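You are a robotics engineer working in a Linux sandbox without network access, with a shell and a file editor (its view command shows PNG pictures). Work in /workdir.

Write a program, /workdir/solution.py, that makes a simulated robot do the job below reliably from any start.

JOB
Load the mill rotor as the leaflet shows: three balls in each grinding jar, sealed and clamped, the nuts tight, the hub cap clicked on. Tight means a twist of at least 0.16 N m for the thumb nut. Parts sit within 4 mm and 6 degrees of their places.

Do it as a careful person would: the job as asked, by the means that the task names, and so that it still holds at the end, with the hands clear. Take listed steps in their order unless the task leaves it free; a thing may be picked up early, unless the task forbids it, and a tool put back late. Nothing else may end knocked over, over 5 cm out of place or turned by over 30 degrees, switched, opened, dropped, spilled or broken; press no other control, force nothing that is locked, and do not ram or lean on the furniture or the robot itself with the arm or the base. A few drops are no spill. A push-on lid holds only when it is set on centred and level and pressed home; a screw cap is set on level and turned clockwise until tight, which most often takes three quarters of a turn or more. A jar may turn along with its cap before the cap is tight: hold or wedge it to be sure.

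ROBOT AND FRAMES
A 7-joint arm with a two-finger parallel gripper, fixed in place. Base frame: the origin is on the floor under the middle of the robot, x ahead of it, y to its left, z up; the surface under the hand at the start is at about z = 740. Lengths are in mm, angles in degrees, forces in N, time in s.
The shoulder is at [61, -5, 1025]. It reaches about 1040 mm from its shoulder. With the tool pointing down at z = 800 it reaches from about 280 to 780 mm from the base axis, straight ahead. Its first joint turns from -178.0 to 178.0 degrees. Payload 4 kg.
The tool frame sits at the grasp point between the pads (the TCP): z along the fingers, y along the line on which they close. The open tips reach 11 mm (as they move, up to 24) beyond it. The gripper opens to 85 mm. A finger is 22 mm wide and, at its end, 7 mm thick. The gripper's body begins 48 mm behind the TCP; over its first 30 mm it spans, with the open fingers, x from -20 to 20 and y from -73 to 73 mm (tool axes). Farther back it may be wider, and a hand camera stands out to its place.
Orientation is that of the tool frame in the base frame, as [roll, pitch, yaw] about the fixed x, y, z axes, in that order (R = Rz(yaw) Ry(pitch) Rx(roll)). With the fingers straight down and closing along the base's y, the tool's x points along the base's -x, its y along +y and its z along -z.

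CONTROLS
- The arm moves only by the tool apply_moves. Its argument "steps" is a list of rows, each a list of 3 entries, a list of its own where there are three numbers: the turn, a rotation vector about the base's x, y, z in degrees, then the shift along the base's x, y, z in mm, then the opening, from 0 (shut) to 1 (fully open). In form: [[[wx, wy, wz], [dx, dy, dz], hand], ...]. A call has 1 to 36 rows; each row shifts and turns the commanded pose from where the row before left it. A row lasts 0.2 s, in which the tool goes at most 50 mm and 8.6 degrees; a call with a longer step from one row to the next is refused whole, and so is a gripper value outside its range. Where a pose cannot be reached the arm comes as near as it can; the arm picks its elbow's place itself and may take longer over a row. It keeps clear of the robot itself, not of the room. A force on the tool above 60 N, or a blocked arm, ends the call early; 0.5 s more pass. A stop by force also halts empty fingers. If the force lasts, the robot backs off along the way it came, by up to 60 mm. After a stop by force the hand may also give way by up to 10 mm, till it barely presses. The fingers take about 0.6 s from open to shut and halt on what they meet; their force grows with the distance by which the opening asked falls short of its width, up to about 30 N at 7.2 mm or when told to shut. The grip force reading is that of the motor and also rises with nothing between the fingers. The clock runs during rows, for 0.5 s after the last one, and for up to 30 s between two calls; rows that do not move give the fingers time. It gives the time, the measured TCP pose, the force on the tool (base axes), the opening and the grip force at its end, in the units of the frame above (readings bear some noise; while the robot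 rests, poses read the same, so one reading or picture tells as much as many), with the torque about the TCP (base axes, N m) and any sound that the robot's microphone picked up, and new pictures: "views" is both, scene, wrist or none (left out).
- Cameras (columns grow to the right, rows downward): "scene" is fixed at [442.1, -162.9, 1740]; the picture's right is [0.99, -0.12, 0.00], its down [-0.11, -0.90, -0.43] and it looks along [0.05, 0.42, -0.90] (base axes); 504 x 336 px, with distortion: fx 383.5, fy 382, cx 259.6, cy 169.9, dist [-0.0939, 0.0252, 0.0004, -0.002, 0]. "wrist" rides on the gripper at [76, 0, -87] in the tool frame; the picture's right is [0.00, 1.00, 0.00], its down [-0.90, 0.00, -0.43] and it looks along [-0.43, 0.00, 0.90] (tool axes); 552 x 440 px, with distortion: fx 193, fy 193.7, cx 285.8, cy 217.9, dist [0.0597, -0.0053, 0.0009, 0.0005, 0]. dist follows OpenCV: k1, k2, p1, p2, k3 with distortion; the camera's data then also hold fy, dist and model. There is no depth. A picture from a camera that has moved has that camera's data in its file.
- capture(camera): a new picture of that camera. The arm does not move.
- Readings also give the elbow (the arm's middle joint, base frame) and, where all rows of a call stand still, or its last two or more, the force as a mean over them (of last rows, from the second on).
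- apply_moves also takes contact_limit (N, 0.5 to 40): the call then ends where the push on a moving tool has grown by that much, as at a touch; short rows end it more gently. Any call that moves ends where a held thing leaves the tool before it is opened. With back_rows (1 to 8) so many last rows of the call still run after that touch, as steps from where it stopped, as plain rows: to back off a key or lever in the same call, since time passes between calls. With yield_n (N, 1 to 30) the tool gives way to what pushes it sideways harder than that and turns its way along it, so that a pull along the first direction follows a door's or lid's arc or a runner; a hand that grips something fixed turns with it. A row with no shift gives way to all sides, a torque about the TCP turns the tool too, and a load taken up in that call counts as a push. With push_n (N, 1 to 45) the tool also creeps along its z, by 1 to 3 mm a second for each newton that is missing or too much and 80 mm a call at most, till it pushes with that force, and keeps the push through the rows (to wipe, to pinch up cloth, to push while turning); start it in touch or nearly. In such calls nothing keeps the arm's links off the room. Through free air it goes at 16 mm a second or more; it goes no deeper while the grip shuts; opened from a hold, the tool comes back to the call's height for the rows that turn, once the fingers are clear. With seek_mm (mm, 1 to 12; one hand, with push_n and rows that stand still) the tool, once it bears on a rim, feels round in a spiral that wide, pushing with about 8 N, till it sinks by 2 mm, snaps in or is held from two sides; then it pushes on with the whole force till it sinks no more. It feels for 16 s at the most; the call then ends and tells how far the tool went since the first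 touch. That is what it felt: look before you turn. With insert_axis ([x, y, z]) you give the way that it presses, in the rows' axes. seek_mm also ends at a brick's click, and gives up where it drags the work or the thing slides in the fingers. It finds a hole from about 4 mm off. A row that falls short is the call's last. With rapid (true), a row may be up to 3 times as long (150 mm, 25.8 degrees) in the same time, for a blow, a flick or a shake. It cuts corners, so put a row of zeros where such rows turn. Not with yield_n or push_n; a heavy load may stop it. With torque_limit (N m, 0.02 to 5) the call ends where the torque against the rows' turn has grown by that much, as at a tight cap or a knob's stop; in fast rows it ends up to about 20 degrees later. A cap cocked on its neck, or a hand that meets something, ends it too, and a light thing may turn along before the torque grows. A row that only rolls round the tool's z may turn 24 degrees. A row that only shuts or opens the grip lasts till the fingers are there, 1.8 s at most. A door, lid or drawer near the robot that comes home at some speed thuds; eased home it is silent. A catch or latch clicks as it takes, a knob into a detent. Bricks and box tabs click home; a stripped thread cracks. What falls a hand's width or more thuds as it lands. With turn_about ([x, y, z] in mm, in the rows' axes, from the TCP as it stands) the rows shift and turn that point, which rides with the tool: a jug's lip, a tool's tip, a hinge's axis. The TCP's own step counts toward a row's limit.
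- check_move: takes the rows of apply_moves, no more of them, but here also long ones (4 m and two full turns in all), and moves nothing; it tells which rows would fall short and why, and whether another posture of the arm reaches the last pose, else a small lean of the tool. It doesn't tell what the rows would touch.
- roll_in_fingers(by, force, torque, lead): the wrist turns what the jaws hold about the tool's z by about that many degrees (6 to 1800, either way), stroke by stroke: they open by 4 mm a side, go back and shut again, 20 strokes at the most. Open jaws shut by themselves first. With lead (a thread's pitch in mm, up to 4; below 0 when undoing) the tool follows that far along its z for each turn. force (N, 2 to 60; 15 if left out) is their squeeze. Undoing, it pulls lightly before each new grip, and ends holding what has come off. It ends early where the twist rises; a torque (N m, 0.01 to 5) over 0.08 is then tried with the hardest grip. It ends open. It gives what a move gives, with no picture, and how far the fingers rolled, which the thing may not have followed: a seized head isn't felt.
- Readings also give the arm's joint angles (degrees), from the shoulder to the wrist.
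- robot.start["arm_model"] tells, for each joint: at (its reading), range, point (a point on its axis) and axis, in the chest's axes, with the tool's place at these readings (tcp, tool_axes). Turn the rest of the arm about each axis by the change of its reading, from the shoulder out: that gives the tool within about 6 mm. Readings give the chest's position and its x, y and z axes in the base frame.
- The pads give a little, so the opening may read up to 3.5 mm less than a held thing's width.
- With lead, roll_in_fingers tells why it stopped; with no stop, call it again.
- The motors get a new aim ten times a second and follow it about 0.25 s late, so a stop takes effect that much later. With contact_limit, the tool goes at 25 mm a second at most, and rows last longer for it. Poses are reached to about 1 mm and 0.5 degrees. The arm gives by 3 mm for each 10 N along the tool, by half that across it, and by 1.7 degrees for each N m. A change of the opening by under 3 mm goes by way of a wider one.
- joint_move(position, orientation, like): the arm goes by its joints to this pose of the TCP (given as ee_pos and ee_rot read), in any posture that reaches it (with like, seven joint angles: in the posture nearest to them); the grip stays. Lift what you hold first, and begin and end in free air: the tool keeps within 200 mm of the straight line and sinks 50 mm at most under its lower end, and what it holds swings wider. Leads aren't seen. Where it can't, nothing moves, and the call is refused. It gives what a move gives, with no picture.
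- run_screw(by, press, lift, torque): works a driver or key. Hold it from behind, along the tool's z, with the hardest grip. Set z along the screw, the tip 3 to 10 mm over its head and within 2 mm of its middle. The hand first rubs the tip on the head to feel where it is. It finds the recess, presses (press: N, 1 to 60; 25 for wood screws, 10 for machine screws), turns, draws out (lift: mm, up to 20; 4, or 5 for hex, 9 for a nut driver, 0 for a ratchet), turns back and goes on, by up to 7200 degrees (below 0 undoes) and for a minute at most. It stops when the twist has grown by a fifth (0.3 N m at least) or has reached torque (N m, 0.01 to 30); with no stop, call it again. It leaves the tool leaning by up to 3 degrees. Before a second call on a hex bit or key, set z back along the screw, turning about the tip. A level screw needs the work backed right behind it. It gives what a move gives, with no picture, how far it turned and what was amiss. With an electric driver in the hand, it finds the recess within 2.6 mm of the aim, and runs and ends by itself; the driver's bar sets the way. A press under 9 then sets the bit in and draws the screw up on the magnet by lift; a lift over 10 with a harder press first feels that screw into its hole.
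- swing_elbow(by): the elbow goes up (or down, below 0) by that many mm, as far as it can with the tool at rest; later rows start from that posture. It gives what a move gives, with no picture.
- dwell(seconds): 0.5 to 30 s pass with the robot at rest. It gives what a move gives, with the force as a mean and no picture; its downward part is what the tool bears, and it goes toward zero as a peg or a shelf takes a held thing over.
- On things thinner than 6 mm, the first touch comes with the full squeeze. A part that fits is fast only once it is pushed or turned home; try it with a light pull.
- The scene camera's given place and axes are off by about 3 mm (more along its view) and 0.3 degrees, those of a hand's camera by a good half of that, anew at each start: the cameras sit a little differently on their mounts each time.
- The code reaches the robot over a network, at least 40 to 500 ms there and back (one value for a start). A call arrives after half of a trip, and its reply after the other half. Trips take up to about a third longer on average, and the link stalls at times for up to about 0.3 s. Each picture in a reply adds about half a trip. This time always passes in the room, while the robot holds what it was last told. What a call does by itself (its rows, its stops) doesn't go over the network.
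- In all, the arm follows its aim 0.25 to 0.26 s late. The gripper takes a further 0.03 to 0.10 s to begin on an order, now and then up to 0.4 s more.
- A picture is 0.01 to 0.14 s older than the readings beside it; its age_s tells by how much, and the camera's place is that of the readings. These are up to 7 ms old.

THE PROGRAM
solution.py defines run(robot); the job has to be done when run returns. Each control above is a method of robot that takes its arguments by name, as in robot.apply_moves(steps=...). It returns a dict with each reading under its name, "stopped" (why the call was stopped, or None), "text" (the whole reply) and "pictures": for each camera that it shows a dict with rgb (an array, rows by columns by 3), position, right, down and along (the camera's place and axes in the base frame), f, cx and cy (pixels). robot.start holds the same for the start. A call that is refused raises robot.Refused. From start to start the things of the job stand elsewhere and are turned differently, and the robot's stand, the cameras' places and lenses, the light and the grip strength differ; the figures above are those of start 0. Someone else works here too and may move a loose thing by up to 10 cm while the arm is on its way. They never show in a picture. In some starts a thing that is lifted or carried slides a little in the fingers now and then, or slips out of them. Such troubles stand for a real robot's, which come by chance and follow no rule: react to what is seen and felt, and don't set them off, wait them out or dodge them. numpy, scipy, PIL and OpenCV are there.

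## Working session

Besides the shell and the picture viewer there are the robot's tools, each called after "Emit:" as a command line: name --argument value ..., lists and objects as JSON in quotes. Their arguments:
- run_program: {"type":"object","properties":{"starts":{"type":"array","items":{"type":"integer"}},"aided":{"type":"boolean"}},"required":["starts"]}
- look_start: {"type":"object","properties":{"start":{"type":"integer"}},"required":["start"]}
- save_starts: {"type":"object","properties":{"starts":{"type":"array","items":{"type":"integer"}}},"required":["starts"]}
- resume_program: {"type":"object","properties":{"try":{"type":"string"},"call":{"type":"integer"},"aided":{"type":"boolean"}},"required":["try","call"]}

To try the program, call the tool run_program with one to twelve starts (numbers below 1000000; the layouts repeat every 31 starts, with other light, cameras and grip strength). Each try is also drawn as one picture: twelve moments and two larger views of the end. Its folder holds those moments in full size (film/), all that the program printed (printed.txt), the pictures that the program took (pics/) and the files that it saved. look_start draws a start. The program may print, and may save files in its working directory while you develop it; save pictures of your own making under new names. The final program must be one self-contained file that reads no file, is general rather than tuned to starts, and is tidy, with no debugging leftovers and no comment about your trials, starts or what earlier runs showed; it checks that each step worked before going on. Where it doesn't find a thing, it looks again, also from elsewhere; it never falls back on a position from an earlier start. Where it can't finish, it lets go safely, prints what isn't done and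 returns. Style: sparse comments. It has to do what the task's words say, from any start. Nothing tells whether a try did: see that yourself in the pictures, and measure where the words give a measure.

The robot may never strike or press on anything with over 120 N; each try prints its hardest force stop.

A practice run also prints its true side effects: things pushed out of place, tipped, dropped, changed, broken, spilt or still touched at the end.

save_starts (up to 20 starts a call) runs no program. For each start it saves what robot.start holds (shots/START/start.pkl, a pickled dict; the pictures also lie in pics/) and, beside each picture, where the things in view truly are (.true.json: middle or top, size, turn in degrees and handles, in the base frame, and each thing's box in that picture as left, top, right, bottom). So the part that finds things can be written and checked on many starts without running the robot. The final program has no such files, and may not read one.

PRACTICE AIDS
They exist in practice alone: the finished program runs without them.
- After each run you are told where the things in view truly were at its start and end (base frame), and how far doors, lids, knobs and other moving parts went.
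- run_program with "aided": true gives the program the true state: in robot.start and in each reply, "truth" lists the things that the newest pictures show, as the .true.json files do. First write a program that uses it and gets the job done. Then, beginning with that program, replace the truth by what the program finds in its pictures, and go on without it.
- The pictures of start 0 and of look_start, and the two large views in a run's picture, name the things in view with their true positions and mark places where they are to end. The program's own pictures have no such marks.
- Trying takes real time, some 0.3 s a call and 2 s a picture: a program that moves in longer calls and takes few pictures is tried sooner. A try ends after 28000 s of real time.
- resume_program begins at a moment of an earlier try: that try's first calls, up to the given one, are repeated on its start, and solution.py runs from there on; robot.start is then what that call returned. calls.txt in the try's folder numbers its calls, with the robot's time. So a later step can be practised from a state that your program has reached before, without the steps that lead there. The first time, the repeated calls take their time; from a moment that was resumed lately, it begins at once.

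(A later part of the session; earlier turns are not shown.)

View /workdir/runs/004_start0/film.png

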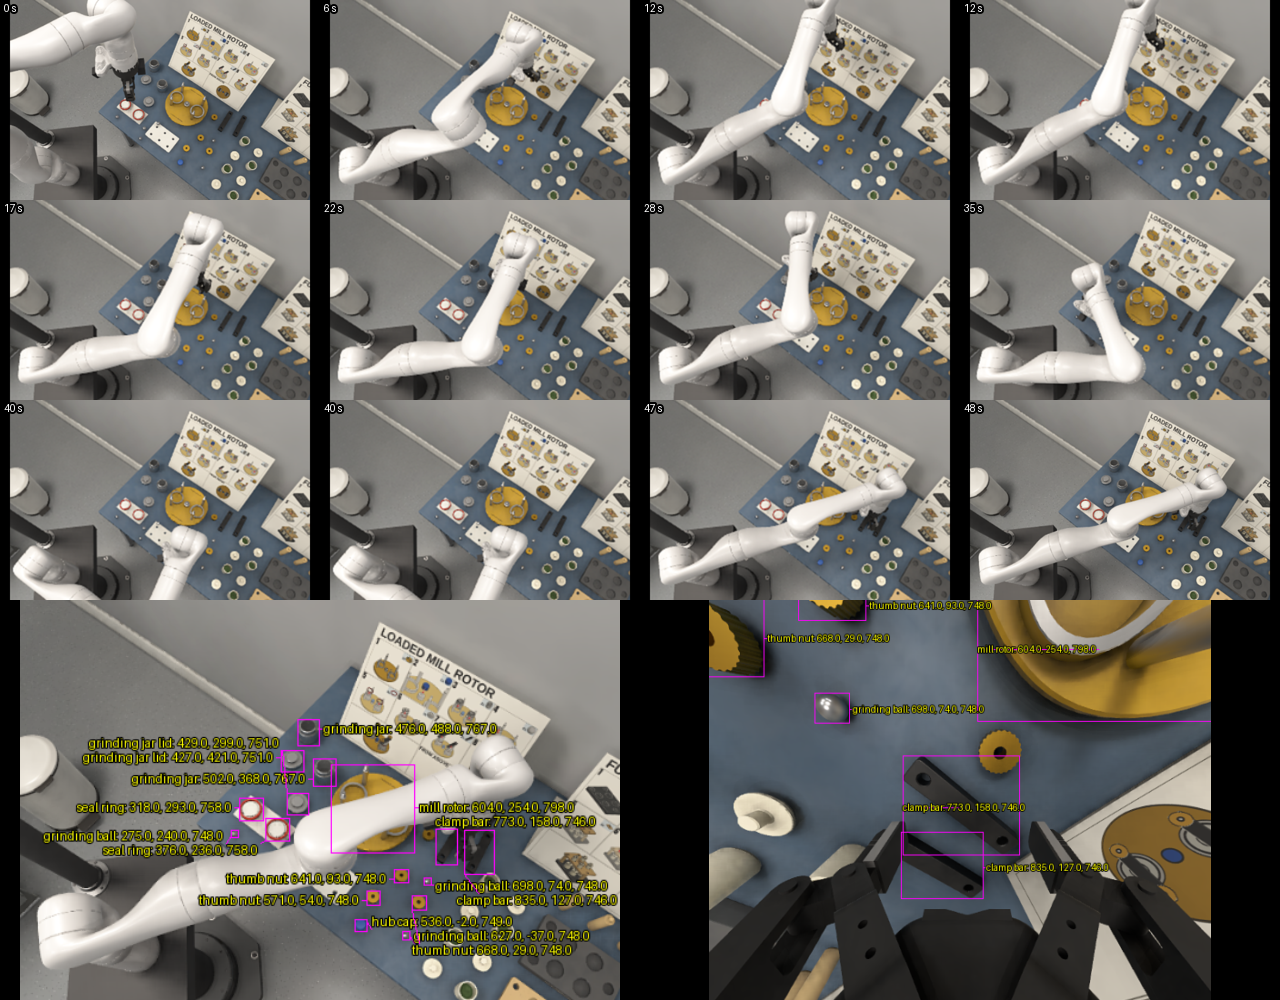

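```bash
cd /workdir && cat > dev/show.py <<'EOF'
import pickle,sys,cv2,numpy as np
def tile(ims,cols):
    h=max(i.shape[0] for i in ims); w=max(i.shape[1] for i in ims)
    ims=[np.pad(i,((0,h-i.shape[0]),(0,w-i.shape[1]),(0,0))) for i in ims]
    while len(ims)%cols: ims.append(ims[0]*0)
    return np.vstack([np.hstack(ims[i:i+cols]) for i in range(0,len(ims),cols)])
if __name__=='__main__':
    out,scale,cols,crop=sys.argv[1],float(sys.argv[2]),int(sys.argv[3]),sys.argv[4]
    ims=[]
    for f in sys.argv[5:]:
        im=pickle.load(open(f,'rb'))['pic']['rgb'][:,:,::-1].copy() if f.endswith('pkl') else cv2.imread(f)
        if crop!='-':
            x0,y0,x1,y1=map(int,crop.split(',')); im=im[y0:y1,x0:x1]
        im=cv2.resize(im,None,fx=scale,fy=scale,interpolation=cv2.INTER_CUBIC)
        cv2.putText(im,f.split('/')[-1][:-4],(4,16),0,.55,(0,0,255),2)
        ims.append(im)
    cv2.imwrite(out,tile(ims,cols))
EOF
R=runs/004_start0; python3 dev/show.py v/a.png 1.8 2 50,0,520,330 $R/leaf{0,1,2,3}.pkl;  python3 dev/show.py v/b.png 1.8 2 50,0,520,360 $R/rot{0,1,2,3}.pkl; python3 dev/show.py v/c.png 2.2 3 150,70,420,330 $R/{jar,lid,ring,tray,cap,nut}.pkl
```

```text
(no output)
```

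View /workdir/v/a.png

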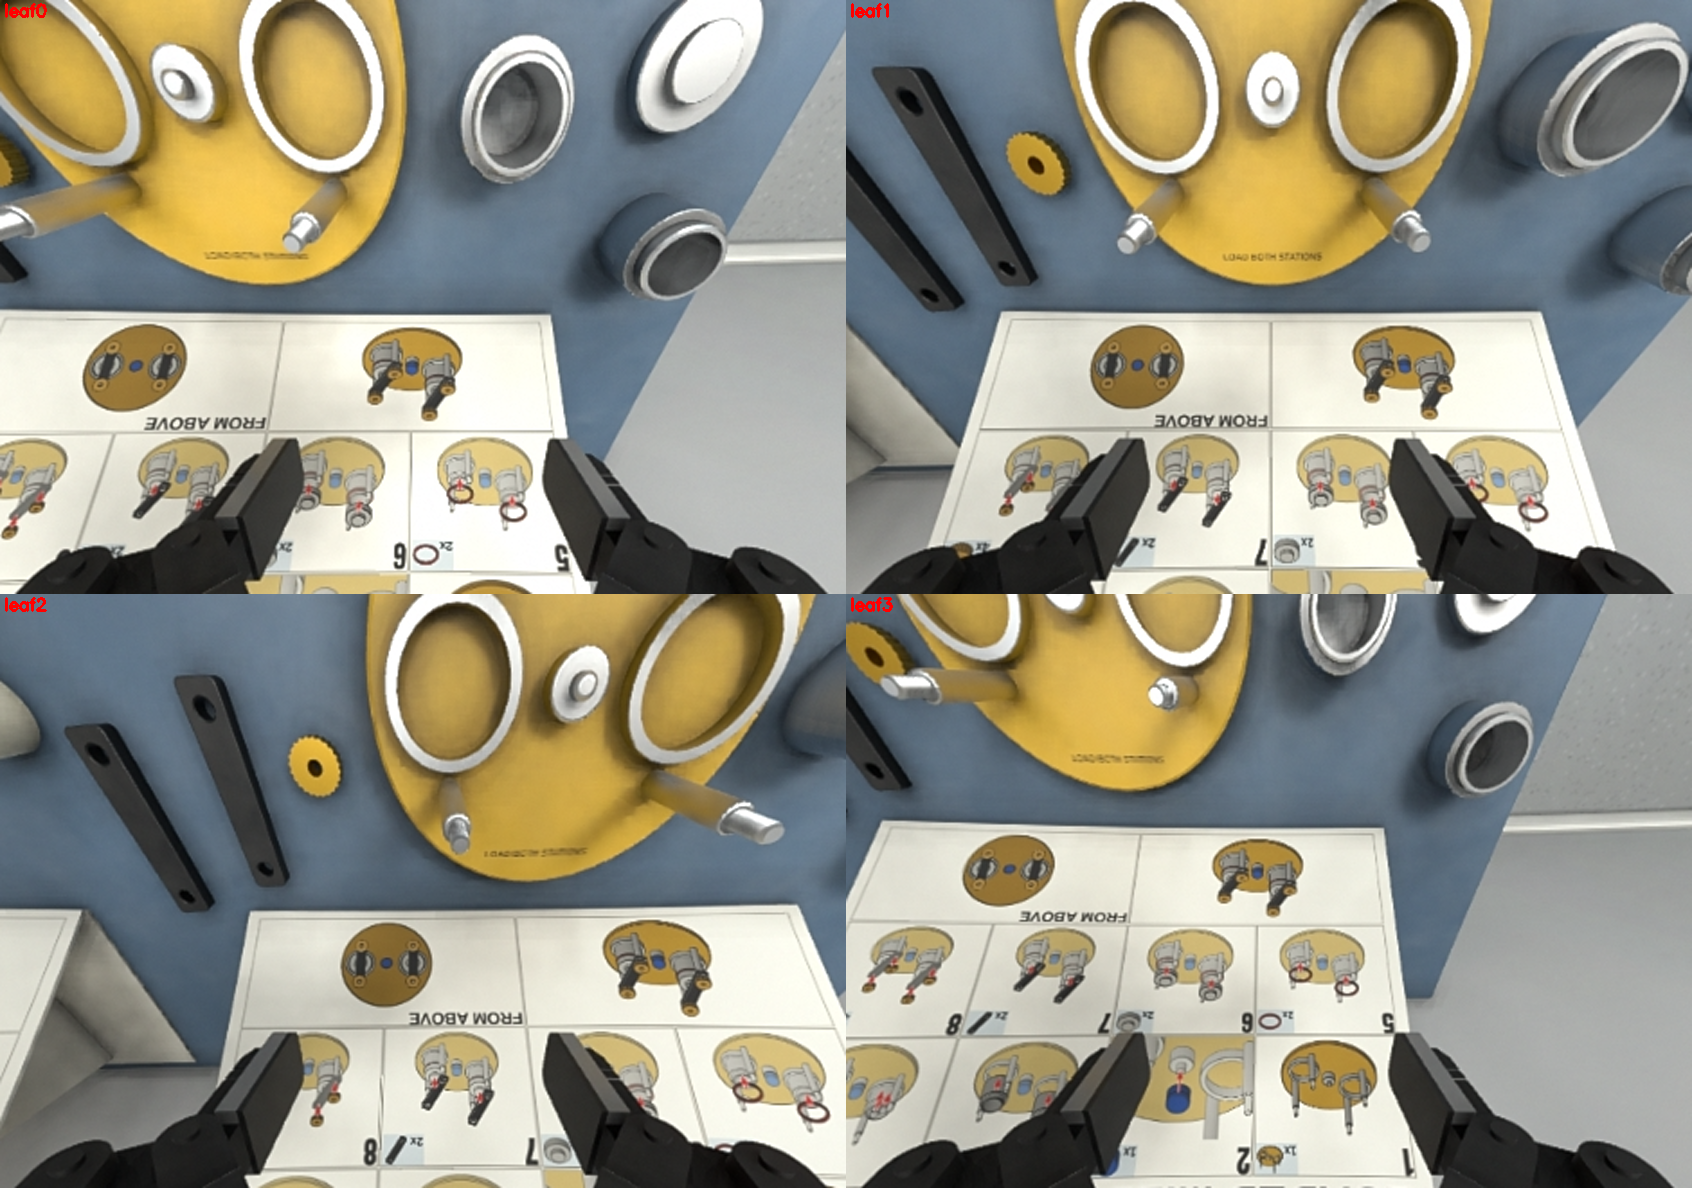

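View /workdir/v/b.png

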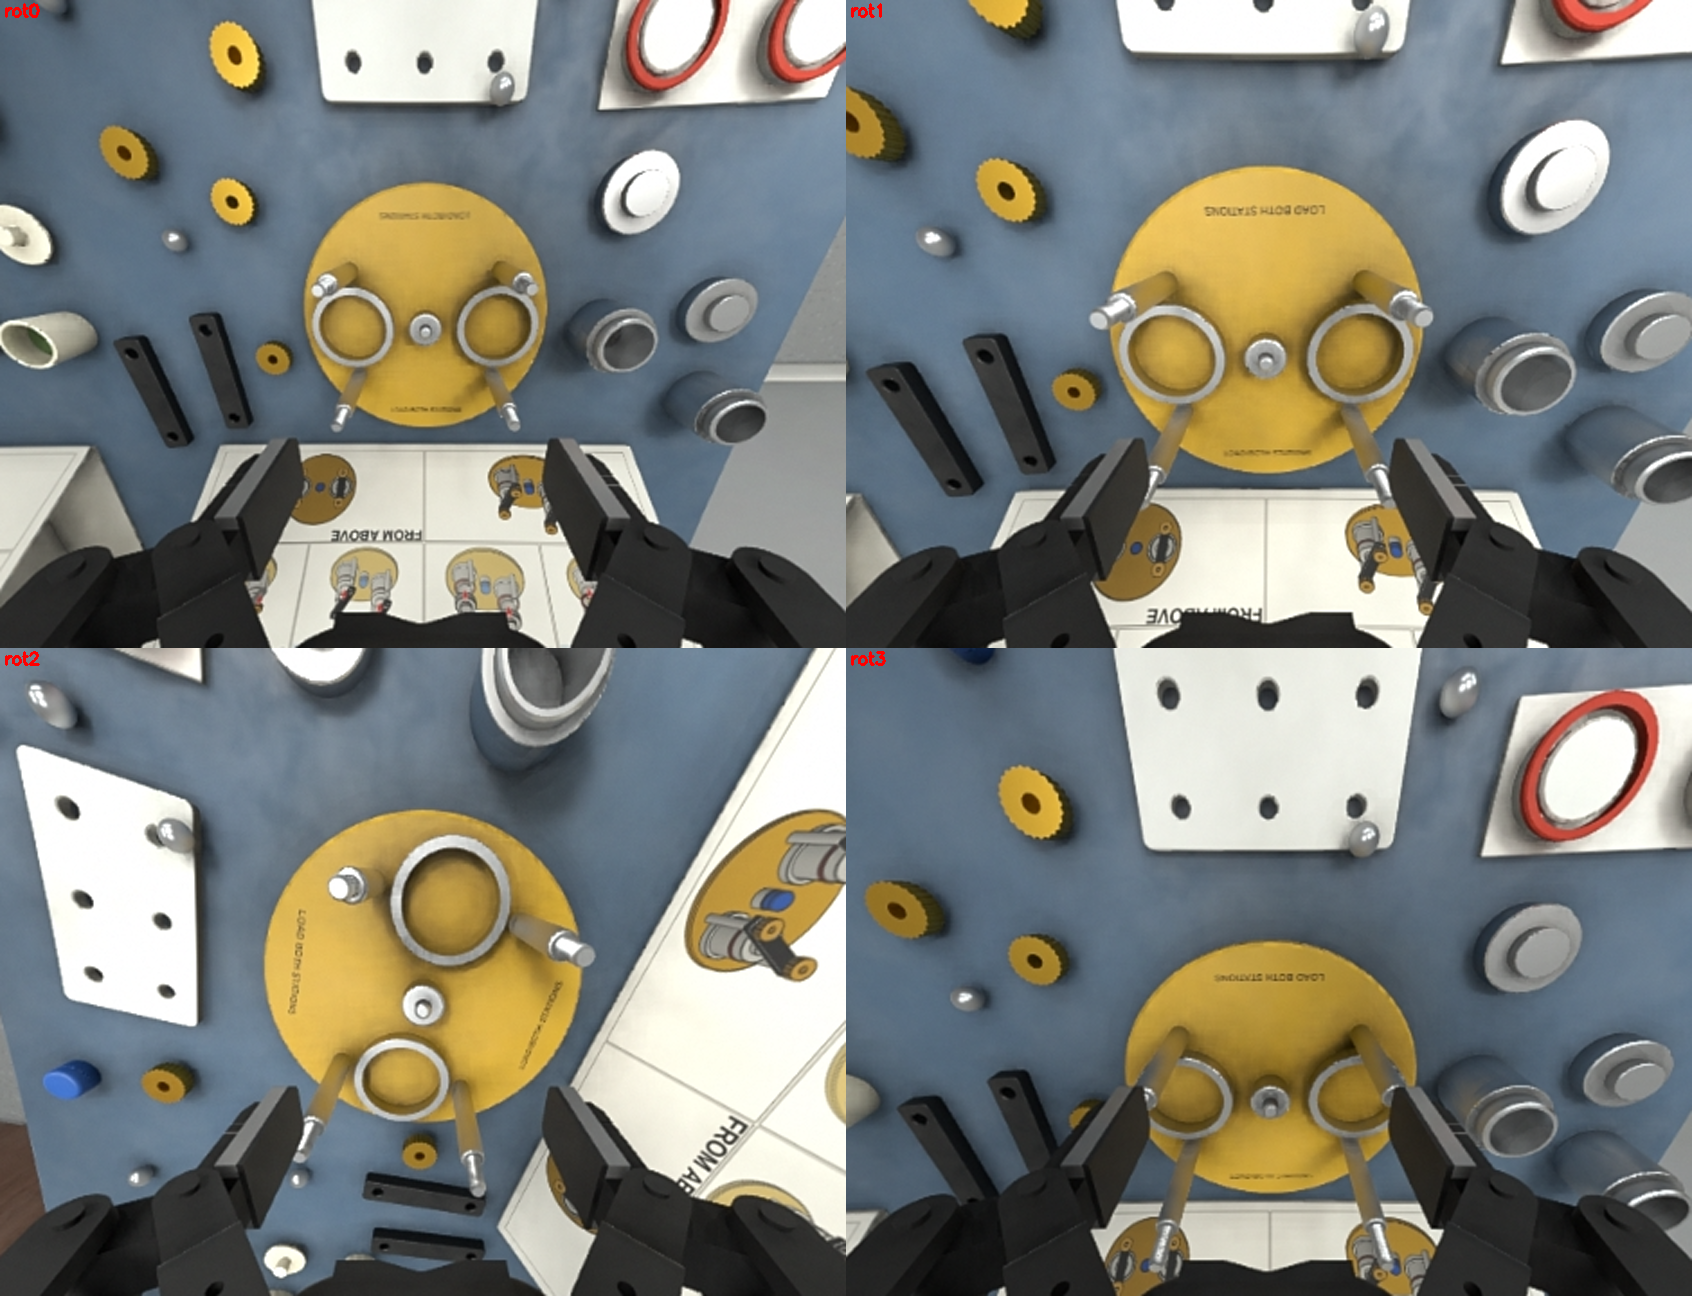

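View /workdir/v/c.png

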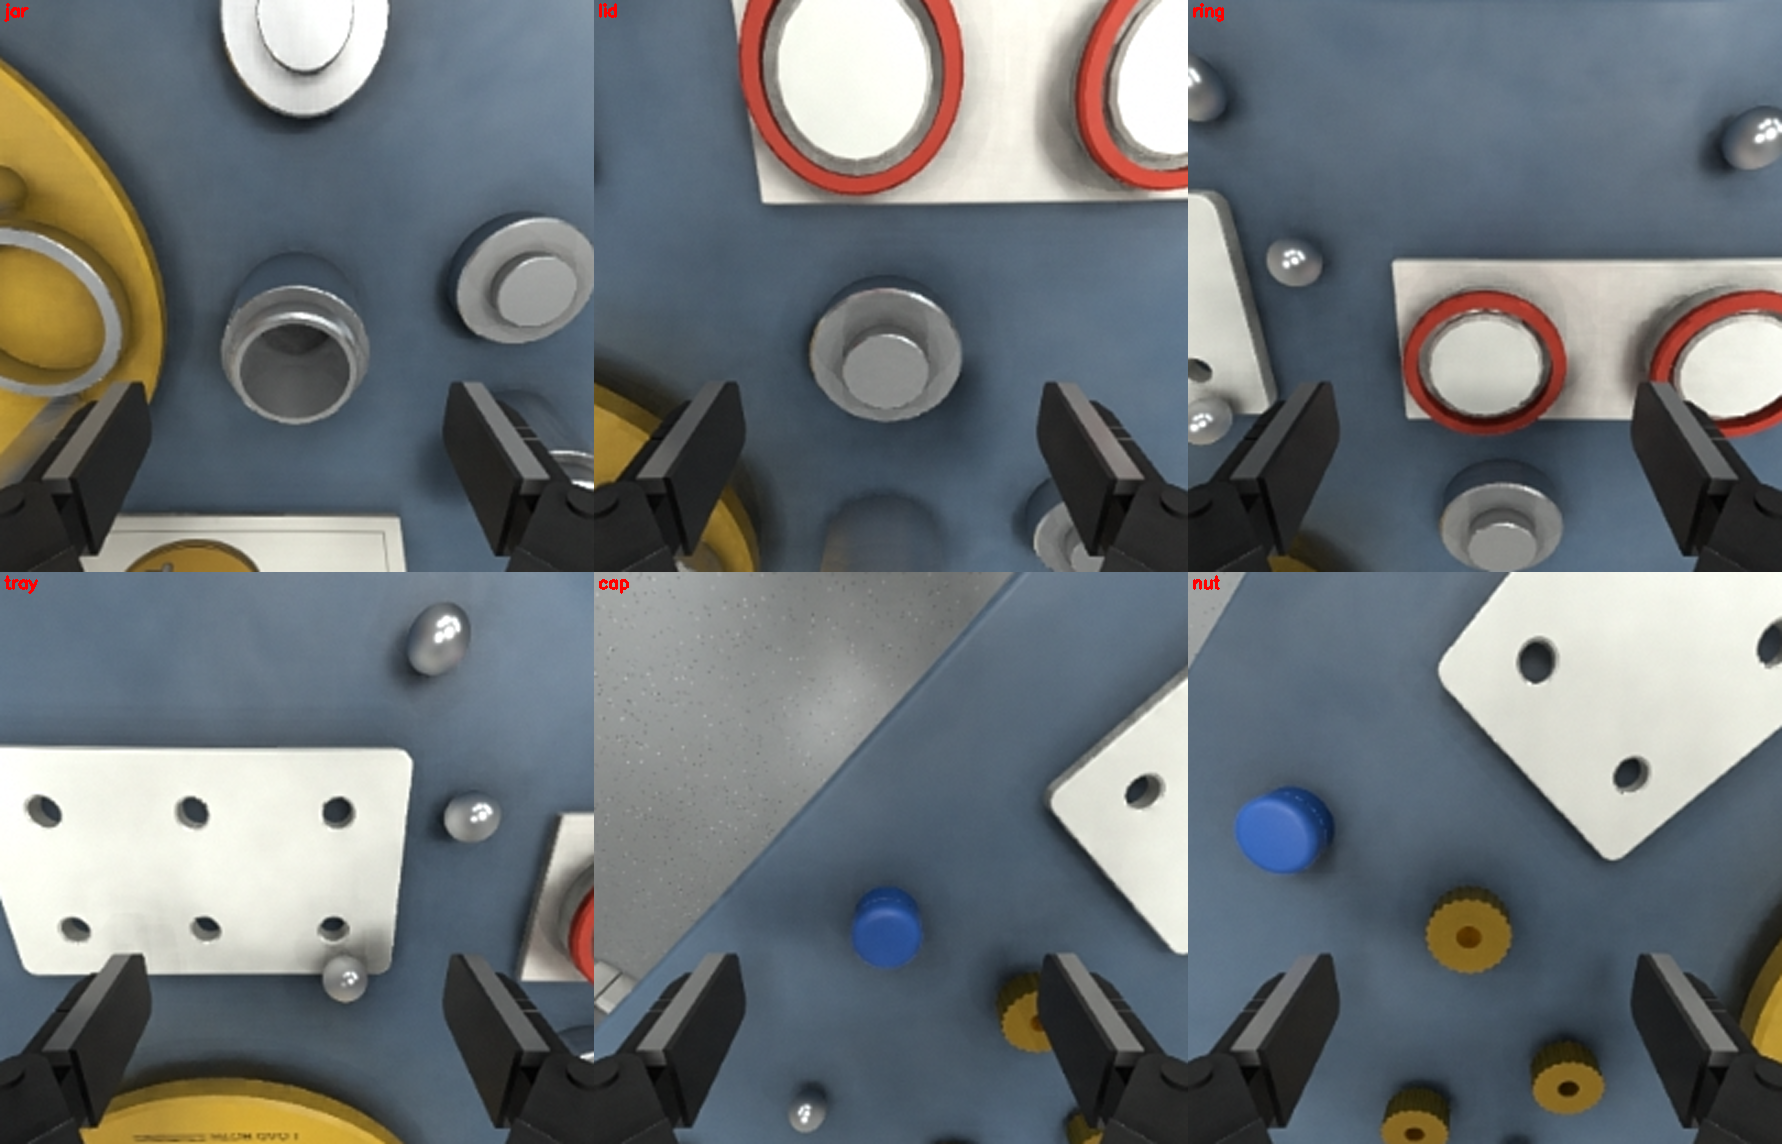

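```bash
cd /workdir && cat > dev/base0.py <<'EOF'
import math, pickle, time
import numpy as np
from scipy.spatial.transform import Rotation as Rot

def rpy(r): return Rot.from_euler('xyz', r, degrees=True).as_matrix()
def rv(v): return Rot.from_rotvec(v, degrees=True).as_matrix()
def down(yaw): return rv([0,0,yaw]) @ np.diag([-1.,1,-1])

class Arm:
    def __init__(s, robot):
        s.r = robot; s.hand = min(1.0,robot.start['finger_gap']/85); s.take(robot.start); s.n=0; s.cp=s.p.copy(); s.cR=s.R.copy()
    def take(s, d):
        s.d = d; s.p = np.array(d['ee_pos']); s.R = rpy(d['ee_rot']); return d
    def sync(s): s.cp=s.p.copy(); s.cR=s.R.copy()
    def move(s, p=None, R=None, hand=None, step=40., rot=8., tail=1, show=False, tag='', **kw):
        p = s.cp if p is None else np.array(p, float); R = s.cR if R is None else R
        if hand is not None: s.hand = hand
        dp = p - s.cp; w = Rot.from_matrix(R @ s.cR.T).as_rotvec(degrees=True)
        n = max(1, math.ceil(max(np.linalg.norm(dp)/step, np.linalg.norm(w)/rot)))
        rows = [[list(w/n), list(dp/n), s.hand]]*n + [[[0,0,0],[0,0,0],s.hand]]*tail
        s.cp=p; s.cR=R
        while rows:
            d = s.take(s.r.apply_moves(steps=rows[:36], **kw)); rows = rows[36:]
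            if d['stopped']: s.sync(); break
        if show: print(d['text'])
        print(tag, p.round(1), 'err', (s.p-p).round(1), Rot.from_matrix(s.R@R.T).as_rotvec(degrees=True).round(2), d['stopped'], d['time_s'], d['joint angles'], 'F',d['ft_force'], d['ft_torque'], 'g',d['finger_gap'],d['gripper_force'], {k:v for k,v in d.items() if 'sound' in k or 'hear' in k})
        return d
    def snap(s, name, cam='wrist'):
        d = s.r.capture(camera=cam)
        pickle.dump({'pic': d['pictures'][cam], 'p': s.p, 'R': s.R, 'gap': s.d['finger_gap'], 'truth': d.get('truth')}, open(name+'.pkl','wb'))
        return d
EOF
cat dev/base0.py > solution.py; cat >> solution.py <<'EOF'
def run(robot):
    a = Arm(robot)
    a.move([500,150,950], down(-60))
    for i in range(3): a.move(tail=0,tag='still')
    for d in ([1,0,0],[1,0,0],[-.5,0,0],[-.5,0,0],[0,.3,0],[0,.3,0],[0,0,-1],[0,0,1],[0,0,-30],[0,0,0],[30,0,0],[0,0,0],[-30,0,0],[0,30,0],[0,-30,0],[0,0,30]):
        a.move(a.cp+d,tail=0,tag=str(d))
    a.move(a.cp+[0,0,-30],step=5,tail=0)
    a.move(a.cp+[0,0,30],step=5,tail=0)
    for h in (0.8,0.6,0.4,0.3,0.2,0.1,0):
        a.move(hand=h,tail=3); a.snap(f'hand{int(h*10)}')
    a.move(hand=1)
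    for k,yaw in enumerate((-45,-90,-135,-180,-225,-270)):
        a.move([590,240,900], down(yaw)); a.move(tail=0); a.snap(f'rot{k}')
        if k in (0,2,4): a.snap(f'scene{k}','scene')
    a.move([500,200,900], down(-200))
    for nm,xy,z in (('jar',(502,368),825),('lid',(429,299),790),('ring',(376,236),785),('cap',(536,-2),780),('nut',(571,54),780)):
        a.move([*xy,880])
        for k,yaw in enumerate((-200,-110,-20) if nm in('jar','ring','nut') else (-20,-110,-200)):
            a.move([*xy,z+(30 if k==1 else 0)], down(yaw-10)); a.move(tail=0); a.snap(f'{nm}{k}')
        a.move([*xy,880])
    a.move([740,140,880],down(-100)); a.move([760,150,800]); a.snap('bar0')
    a.move([760,150,800],down(-135)); a.snap('bar1')
    a.move([740,140,880],down(-135))
    a.move([600,250,1000], down(-135)); 
    a.move([600,250,1000], rv([-21,21,0])@down(-135)); a.snap('leaf0')
    a.move([600,250,1000], rv([28,-28,0])@down(-135)); a.snap('leaf1')
    a.move([660,310,1000]); a.snap('leaf2')
    a.move([600,400,1000]); a.snap('leaf3')
    a.move([740,240,1000]); a.snap('leaf4')
EOF
```

```text
(no output)
```

Emit:
run_program --starts '[0]'

```text
start 0: the program ran to its end; ended at 177 s after 131 calls; force stops 0; side effects: none; picture: runs/005_start0/film.png
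truly, at the start (base frame, mm): mill rotor middle [604.0, 254.0, 798.0], turned -45.0 degrees; grinding jar middle [502.0, 368.0, 767.0], turned -32.0 degrees; grinding ball middle [462.0, 182.0, 756.0], turned 24.0 degrees; grinding ball middle [627.0, -37.0, 748.0], turned -100.0 degrees; grinding ball middle [396.0, 170.0, 748.0], turned 114.0 degrees; seal ring middle [318.0, 293.0, 758.0], turned 45.0 degrees; grinding jar lid middle [427.0, 421.0, 751.0], turned 151.0 degrees; clamp bar middle [773.0, 158.0, 746.0], turned -42.0 degrees; grinding jar middle [476.0, 488.0, 767.0], turned 153.0 degrees; grinding ball middle [275.0, 240.0, 748.0], turned -86.0 degrees; grinding ball middle [375.0, 124.0, 748.0], turned 78.0 degrees; grinding ball middle [698.0, 74.0, 748.0], turned 172.0 degrees; seal ring middle [376.0, 236.0, 758.0], turned 45.0 degrees; grinding jar lid middle [429.0, 299.0, 751.0], turned -60.0 degrees; clamp bar middle [835.0, 127.0, 746.0], turned -39.0 degrees; hub cap middle [536.0, -2.0, 749.0], turned -54.0 degrees
truly, at the end (base frame, mm): mill rotor middle [604.0, 254.0, 798.0], turned -45.0 degrees; grinding jar middle [502.0, 368.0, 767.0], turned -32.0 degrees; grinding ball middle [627.0, -37.0, 748.0], turned -100.0 degrees; seal ring middle [318.0, 293.0, 758.0], turned 45.0 degrees; grinding jar lid middle [427.0, 421.0, 751.0], turned 151.0 degrees; clamp bar middle [773.0, 158.0, 746.0], turned -42.0 degrees; grinding jar middle [476.0, 488.0, 767.0], turned 153.0 degrees; grinding ball middle [375.0, 124.0, 748.0], turned 78.0 degrees; grinding ball middle [698.0, 74.0, 748.0], turned 172.0 degrees; seal ring middle [376.0, 236.0, 758.0], turned 45.0 degrees; grinding jar lid middle [429.0, 299.0, 751.0], turned -60.0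 degrees; clamp bar middle [835.0, 127.0, 746.0], turned -39.0 degrees; hub cap middle [536.0, -2.0, 749.0], turned -54.0 degrees; thumb nut middle [668.0, 29.0, 748.0], turned -119.0 degrees; thumb nut middle [571.0, 54.0, 748.0], turned 30.0 degrees; thumb nut middle [641.0, 93.0, 748.0], turned -141.0 degrees
54. 810.] err [-0.8 -0.4 -1.3] [ 0.04 -0.14  0.2 ] None 145.0 [6.6, 42.5, 1.3, 91.1, -1.3, 46.3, 55.4] F [0.2, -0.6, -0.2] [-0.01, -0.04, 0.02] g 85.2 0.1 {}
 [571.  54. 810.] err [-0.4 -0.5 -1.2] [ 0.04 -0.14  0.1 ] None 146.1 [6.6, 42.5, 1.3, 91.0, -1.3, 46.3, 55.3] F [-0.2, -0.1, 0.4] [0.03, 0.01, -0.01] g 85.2 0.0 {}
 [571.  54. 780.] err [-1.  -0.1  0.4] [ 0.05  0.09 -0.  ] None 149.9 [-8.0, 48.1, -23.1, 91.1, 23.9, 45.8, 124.8] F [0.6, -0.3, 0.4] [-0.03, 0.0, 0.0] g 85.2 0.0 {}
 [571.  54. 780.] err [-0.8 -0.1  0.7] [ 0.05  0.09 -0.1 ] None 150.9 [-8.0, 48.1, -23.1, 91.1, 23.9, 45.8, 124.7] F [0.3, 0.6, -0.3] [0.02, 0.02, -0.01] g 85.2 0.0 {}
 [571.  54. 880.] err [-1.8 -0.6 -0.5] [ 0.09 -0.05 -0.1 ] None 152.9 [-9.6, 39.5, -25.9, 86.5, 18.9, 58.4, 128.8] F [0.5, -0.2, -0.5] [0.0, -0.01, -0.04] g 85.2 0.1 {}
 [740. 140. 880.] err [-0.1  0.6 -0.1] [ 0.21  0.06 -0.2 ] None 155.8 [9.8, 65.0, -7.7, 27.9, 6.8, 87.3, 66.4] F [0.8, 0.2, -0.6] [-0.01, 0.0, 0.03] g 85.2 0.1 {}
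 [760. 150. 800.] err [ 0.2  1.6 -0.1] [ 0.12  0.08 -0.1 ] None 157.4 [10.8, 74.1, -7.3, 21.9, 6.9, 84.2, 66.4] F [-0.4, 0.1, -0.6] [0.0, -0.01, -0.02] g 85.2 0.0 {}
 [760. 150. 800.] err [0.3 0.9 0.5] [0.21 0.07 0.  ] None 159.8 [11.3, 73.8, -3.6, 22.4, 3.2, 83.9, 32.3] F [0.4, 0.1, 0.1] [-0.02, 0.0, 0.0] g 85.2 0.0 {}
 [740. 140. 880.] err [-2.3  0.8  0.4] [0.21 0.07 0.1 ] None 162.0 [10.6, 64.2, -4.0, 29.3, 3.3, 86.6, 32.5] F [0.4, -0.5, -1.1] [0.01, -0.03, -0.02] g 85.2 0.0 {}
 [ 600.  250. 1000.] err [ 0.6 -0.2 -0.2] [-0.14 -0.14  0.1 ] None 164.3 [22.7, 42.3, -4.9, 52.9, 3.5, 84.9, 18.5] F [0.0, -0.6, -0.5] [-0.01, 0.0, 0.0] g 85.2 0.0 {}
 [ 600.  250. 1000.] err [-0.4 -0.8 -1. ] [ 9.63 -9.89  0.08] None 165.8 [28.2, 60.5, 6.6, 17.5, 0.0, 117.0, 20.9] F [-0.1, -0.8, 0.6] [-0.02, -0.01, 0.01] g 85.2 0.2 {}
 [ 600.  250. 1000.] err [-0.5 -0.4  0. ] [ 9.47 -9.76 -0.22] None 169.8 [-28.1, 34.6, -57.6, 113.9, -39.0, -3.8, 73.7] F [0.3, 0.5, 0.0] [-0.01, -0.04, -0.02] g 85.2 0.0 {}
 [ 660.  310. 1000.] err [-0.1 -0.2  0.9] [ 9.51 -9.72 -0.24] None 171.9 [-8.4, 35.8, -39.6, 100.4, -41.6, 1.8, 70.5] F [-0.4, 0.2, -0.1] [-0.03, 0.02, -0.01] g 85.2 0.2 {}
 [ 600.  400. 1000.] err [-0.8 -1.7 -0.8] [ 9.57 -9.8  -0.34] None 174.0 [8.4, 32.3, -33.9, 104.2, -46.7, -7.2, 64.4] F [0.2, -0.5, 0.7] [0.04, 0.0, 0.03] g 85.2 0.1 {}
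 [ 740.  240. 1000.] err [-1.  -0.7  0.4] [ 9.63 -9.75 -0.17] None 176.8 [-12.7, 41.0, -33.7, 87.7, -38.0, 15.3, 72.8] F [0.0, 0.1, -0.2] [-0.06, 0.02, 0.01] g 85.2 0.0 {}
```

```bash
cd /workdir && R=runs/005_start0; cut -c1-130 $R/printed.txt | head -32;  cut -c100-230 $R/printed.txt | sed -n 22,30p; python3 dev/show.py v/a.png 1.5 3 100,150,470,440 $R/hand{8,6,4,2,1,0}.pkl; python3 dev/show.py v/b.png 1.5 2 - $R/leaf{1,2,3,4}.pkl
```

```text
 [500. 150. 950.] err [-0.3 -0.8  0.1] [-0.12 -0.19  0.  ] None 2.5 [8.9, 26.9, -14.7, 90.8, 7.6, 63.1, 94.6] F [-0.5, -0.2, -0.6]
still [500. 150. 950.] err [-0.3 -0.8 -0.1] [-0.12 -0.19  0.1 ] None 3.5 [8.9, 26.9, -14.7, 90.9, 7.6, 63.0, 94.6] F [-0.4, -0.2, 
still [500. 150. 950.] err [-0.3 -0.8 -0.1] [-0.12 -0.19  0.1 ] None 4.5 [8.9, 26.9, -14.7, 90.9, 7.6, 63.0, 94.6] F [0.8, 0.7, 0.
still [500. 150. 950.] err [-0.3 -0.8 -0.1] [-0.12 -0.19  0.1 ] None 5.5 [8.9, 26.9, -14.7, 90.9, 7.6, 63.0, 94.6] F [0.1, 0.4, 0.
[1, 0, 0] [501. 150. 950.] err [-0.2  0.3  0. ] [-0.12 -0.19  0.1 ] None 6.5 [9.0, 27.1, -14.7, 90.6, 7.6, 63.1, 94.6] F [-0.1, 1.
[1, 0, 0] [502. 150. 950.] err [-0.2 -0.1 -0.1] [-0.12 -0.19  0.1 ] None 7.5 [8.9, 27.2, -14.7, 90.5, 7.6, 63.2, 94.6] F [-0.2, 0.
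[-0.5, 0, 0] [501.5 150.  950. ] err [ 0.3  0.  -0.2] [-0.12 -0.19  0.1 ] None 8.5 [8.9, 27.2, -14.7, 90.5, 7.6, 63.2, 94.6] F [0.
[-0.5, 0, 0] [501. 150. 950.] err [-0.4  0.1 -0.2] [-0.12 -0.19  0.1 ] None 9.6 [9.0, 27.1, -14.7, 90.7, 7.6, 63.1, 94.6] F [0.3, 
[0, 0.3, 0] [501.  150.3 950. ] err [-0.3  1.   0.1] [-0.12 -0.19  0.1 ] None 10.6 [9.1, 27.1, -14.7, 90.5, 7.7, 63.1, 94.4] F [-0
[0, 0.3, 0] [501.  150.6 950. ] err [-0.3  0.6 -0.1] [-0.12 -0.19  0.1 ] None 11.5 [9.1, 27.1, -14.7, 90.6, 7.7, 63.1, 94.4] F [0.
[0, 0, -1] [501.  150.6 949. ] err [-0.1  0.5 -0.1] [-0.12 -0.19  0.1 ] None 12.5 [9.1, 27.2, -14.7, 90.7, 7.7, 63.0, 94.4] F [0.0
[0, 0, 1] [501.  150.6 950. ] err [-0.3  0.6  0. ] [-0.12 -0.19  0.1 ] None 13.5 [9.1, 27.1, -14.7, 90.6, 7.7, 63.1, 94.4] F [0.4,
[0, 0, -30] [501.  150.6 920. ] err [-1.3  0.6 -1.6] [-0.17 -0.1   0.1 ] None 14.5 [9.3, 29.2, -14.5, 93.7, 8.5, 58.1, 93.7] F [-1
[0, 0, 0] [501.  150.6 920. ] err [-1.2  0.6 -1.3] [-0.07 -0.27  0.1 ] None 15.5 [9.2, 29.1, -14.5, 93.7, 8.5, 58.0, 93.7] F [0.4,
[30, 0, 0] [531.  150.6 920. ] err [-0.8  1.5 -0.8] [-0.09 -0.05  0.1 ] None 16.6 [8.9, 32.6, -14.2, 87.5, 8.8, 61.0, 94.8] F [1.7
[0, 0, 0] [531.  150.6 920. ] err [-1.   1.5 -0.4] [-0.07 -0.27  0.1 ] None 17.6 [9.0, 32.4, -14.2, 87.7, 8.9, 60.8, 94.8] F [0.3,
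[-30, 0, 0] [501.  150.6 920. ] err [-0.9  0.6  0.1] [-0.16 -0.32  0.1 ] None 18.8 [9.0, 29.0, -14.8, 93.6, 8.6, 58.2, 93.6] F [0.
[0, 30, 0] [501.  180.6 920. ] err [-0.3 -0.6  0. ] [-0.21 -0.24  0.1 ] None 19.8 [12.5, 30.4, -14.9, 91.3, 9.0, 59.4, 90.0] F [-0
[0, -30, 0] [501.  150.6 920. ] err [ 0.1 -0.5 -0.5] [-0.12 -0.19  0.1 ] None 21.5 [8.7, 29.2, -15.1, 93.5, 8.8, 58.3, 93.5] F [0.
[0, 0, 30] [501.  150.6 950. ] err [ 1.4 -0.7 -0.7] [ 0.  -0.   0.1] None 23.3 [8.1, 27.5, -15.7, 90.2, 8.0, 63.3, 94.4] F [0.5, -
 [501.  150.6 920. ] err [-0.3  0.3 -0.8] [ 0.  -0.   0.1] None 25.4 [8.5, 29.4, -15.4, 93.3, 8.8, 58.5, 93.5] F [0.7, 0.0, -0.1] 
 [501.  150.6 950. ] err [-0.2 -0.  -0.8] [ 0.05 -0.09  0.1 ] None 27.5 [8.0, 27.3, -16.0, 90.6, 8.2, 63.2, 94.1] F [0.1, 0.3, 1.3
 [501.  150.6 950. ] err [-0.1 -0.  -0.7] [ 0.  -0.   0.1] None 29.4 [8.1, 27.4, -16.0, 90.5, 8.2, 63.3, 94.1] F [0.6, 0.4, 0.3] [
 [501.  150.6 950. ] err [-0.1 -0.  -0.7] [ 0.  -0.   0.1] None 31.6 [8.1, 27.4, -16.0, 90.5, 8.2, 63.3, 94.1] F [-0.4, -0.7, 0.5]
 [501.  150.6 950. ] err [-0.1 -0.  -0.7] [ 0.  -0.   0.1] None 33.9 [8.1, 27.4, -16.0, 90.5, 8.2, 63.3, 94.1] F [0.0, -0.5, 0.6] 
 [501.  150.6 950. ] err [-0.1 -0.  -0.7] [ 0.  -0.   0.1] None 36.0 [8.1, 27.4, -16.0, 90.5, 8.2, 63.3, 94.1] F [0.2, -0.4, 0.1] 
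 [501.  150.6 950. ] err [-0.1 -0.  -0.7] [ 0.  -0.   0.1] None 38.2 [8.1, 27.4, -16.0, 90.5, 8.2, 63.3, 94.1] F [-0.3, 0.4, 0.0] 
 [501.  150.6 950. ] err [-0.1 -0.  -0.7] [ 0.  -0.   0.1] None 40.3 [8.1, 27.4, -16.0, 90.5, 8.2, 63.3, 94.1] F [0.0, -0.1, -0.3]
 [501.  150.6 950. ] err [-0.1 -0.  -0.7] [ 0.  -0.   0.1] None 42.6 [8.1, 27.4, -16.0, 90.5, 8.2, 63.3, 94.1] F [-1.4, 0.2, 0.5] 
 [501.  150.6 950. ] err [-0.1 -0.  -0.7] [ 0.  -0.   0.1] None 44.8 [8.1, 27.4, -16.0, 90.5, 8.2, 63.3, 94.1] F [0.0, -0.4, -0.5]
 [590. 240. 900.] err [-0.4  0.4 -1.2] [ 0.14 -0.14 -0.  ] None 47.5 [16.1, 45.0, -16.5, 68.5, 12.4, 68.0, 102.5] F [-0.1, 0.3, 0.
 [590. 240. 900.] err [-0.4  0.4 -1.3] [ 0.14 -0.14 -0.  ] None 48.5 [16.1, 45.0, -16.5, 68.5, 12.4, 68.0, 102.5] F [-0.6, -0.2, 0
2, 63.2, 94.1] F [0.1, 0.3, 1.3] [0.01, 0.02, 0.0] g 85.3 0.1 {}
63.3, 94.1] F [0.6, 0.4, 0.3] [-0.01, 0.03, 0.01] g 68.6 0.0 {}
63.3, 94.1] F [-0.4, -0.7, 0.5] [0.0, -0.02, -0.06] g 51.1 0.0 {}
63.3, 94.1] F [0.0, -0.5, 0.6] [-0.02, 0.0, -0.04] g 34.5 0.0 {}
63.3, 94.1] F [0.2, -0.4, 0.1] [0.02, 0.0, 0.03] g 25.7 0.0 {}
63.3, 94.1] F [-0.3, 0.4, 0.0] [0.01, 0.02, -0.02] g 17.1 0.0 {}
63.3, 94.1] F [0.0, -0.1, -0.3] [-0.03, 0.02, -0.02] g 8.4 0.1 {}
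63.3, 94.1] F [-1.4, 0.2, 0.5] [-0.01, -0.01, 0.01] g 0.0 23.8 {}
63.3, 94.1] F [0.0, -0.4, -0.5] [-0.03, -0.03, -0.01] g 85.2 0.1 {}
```

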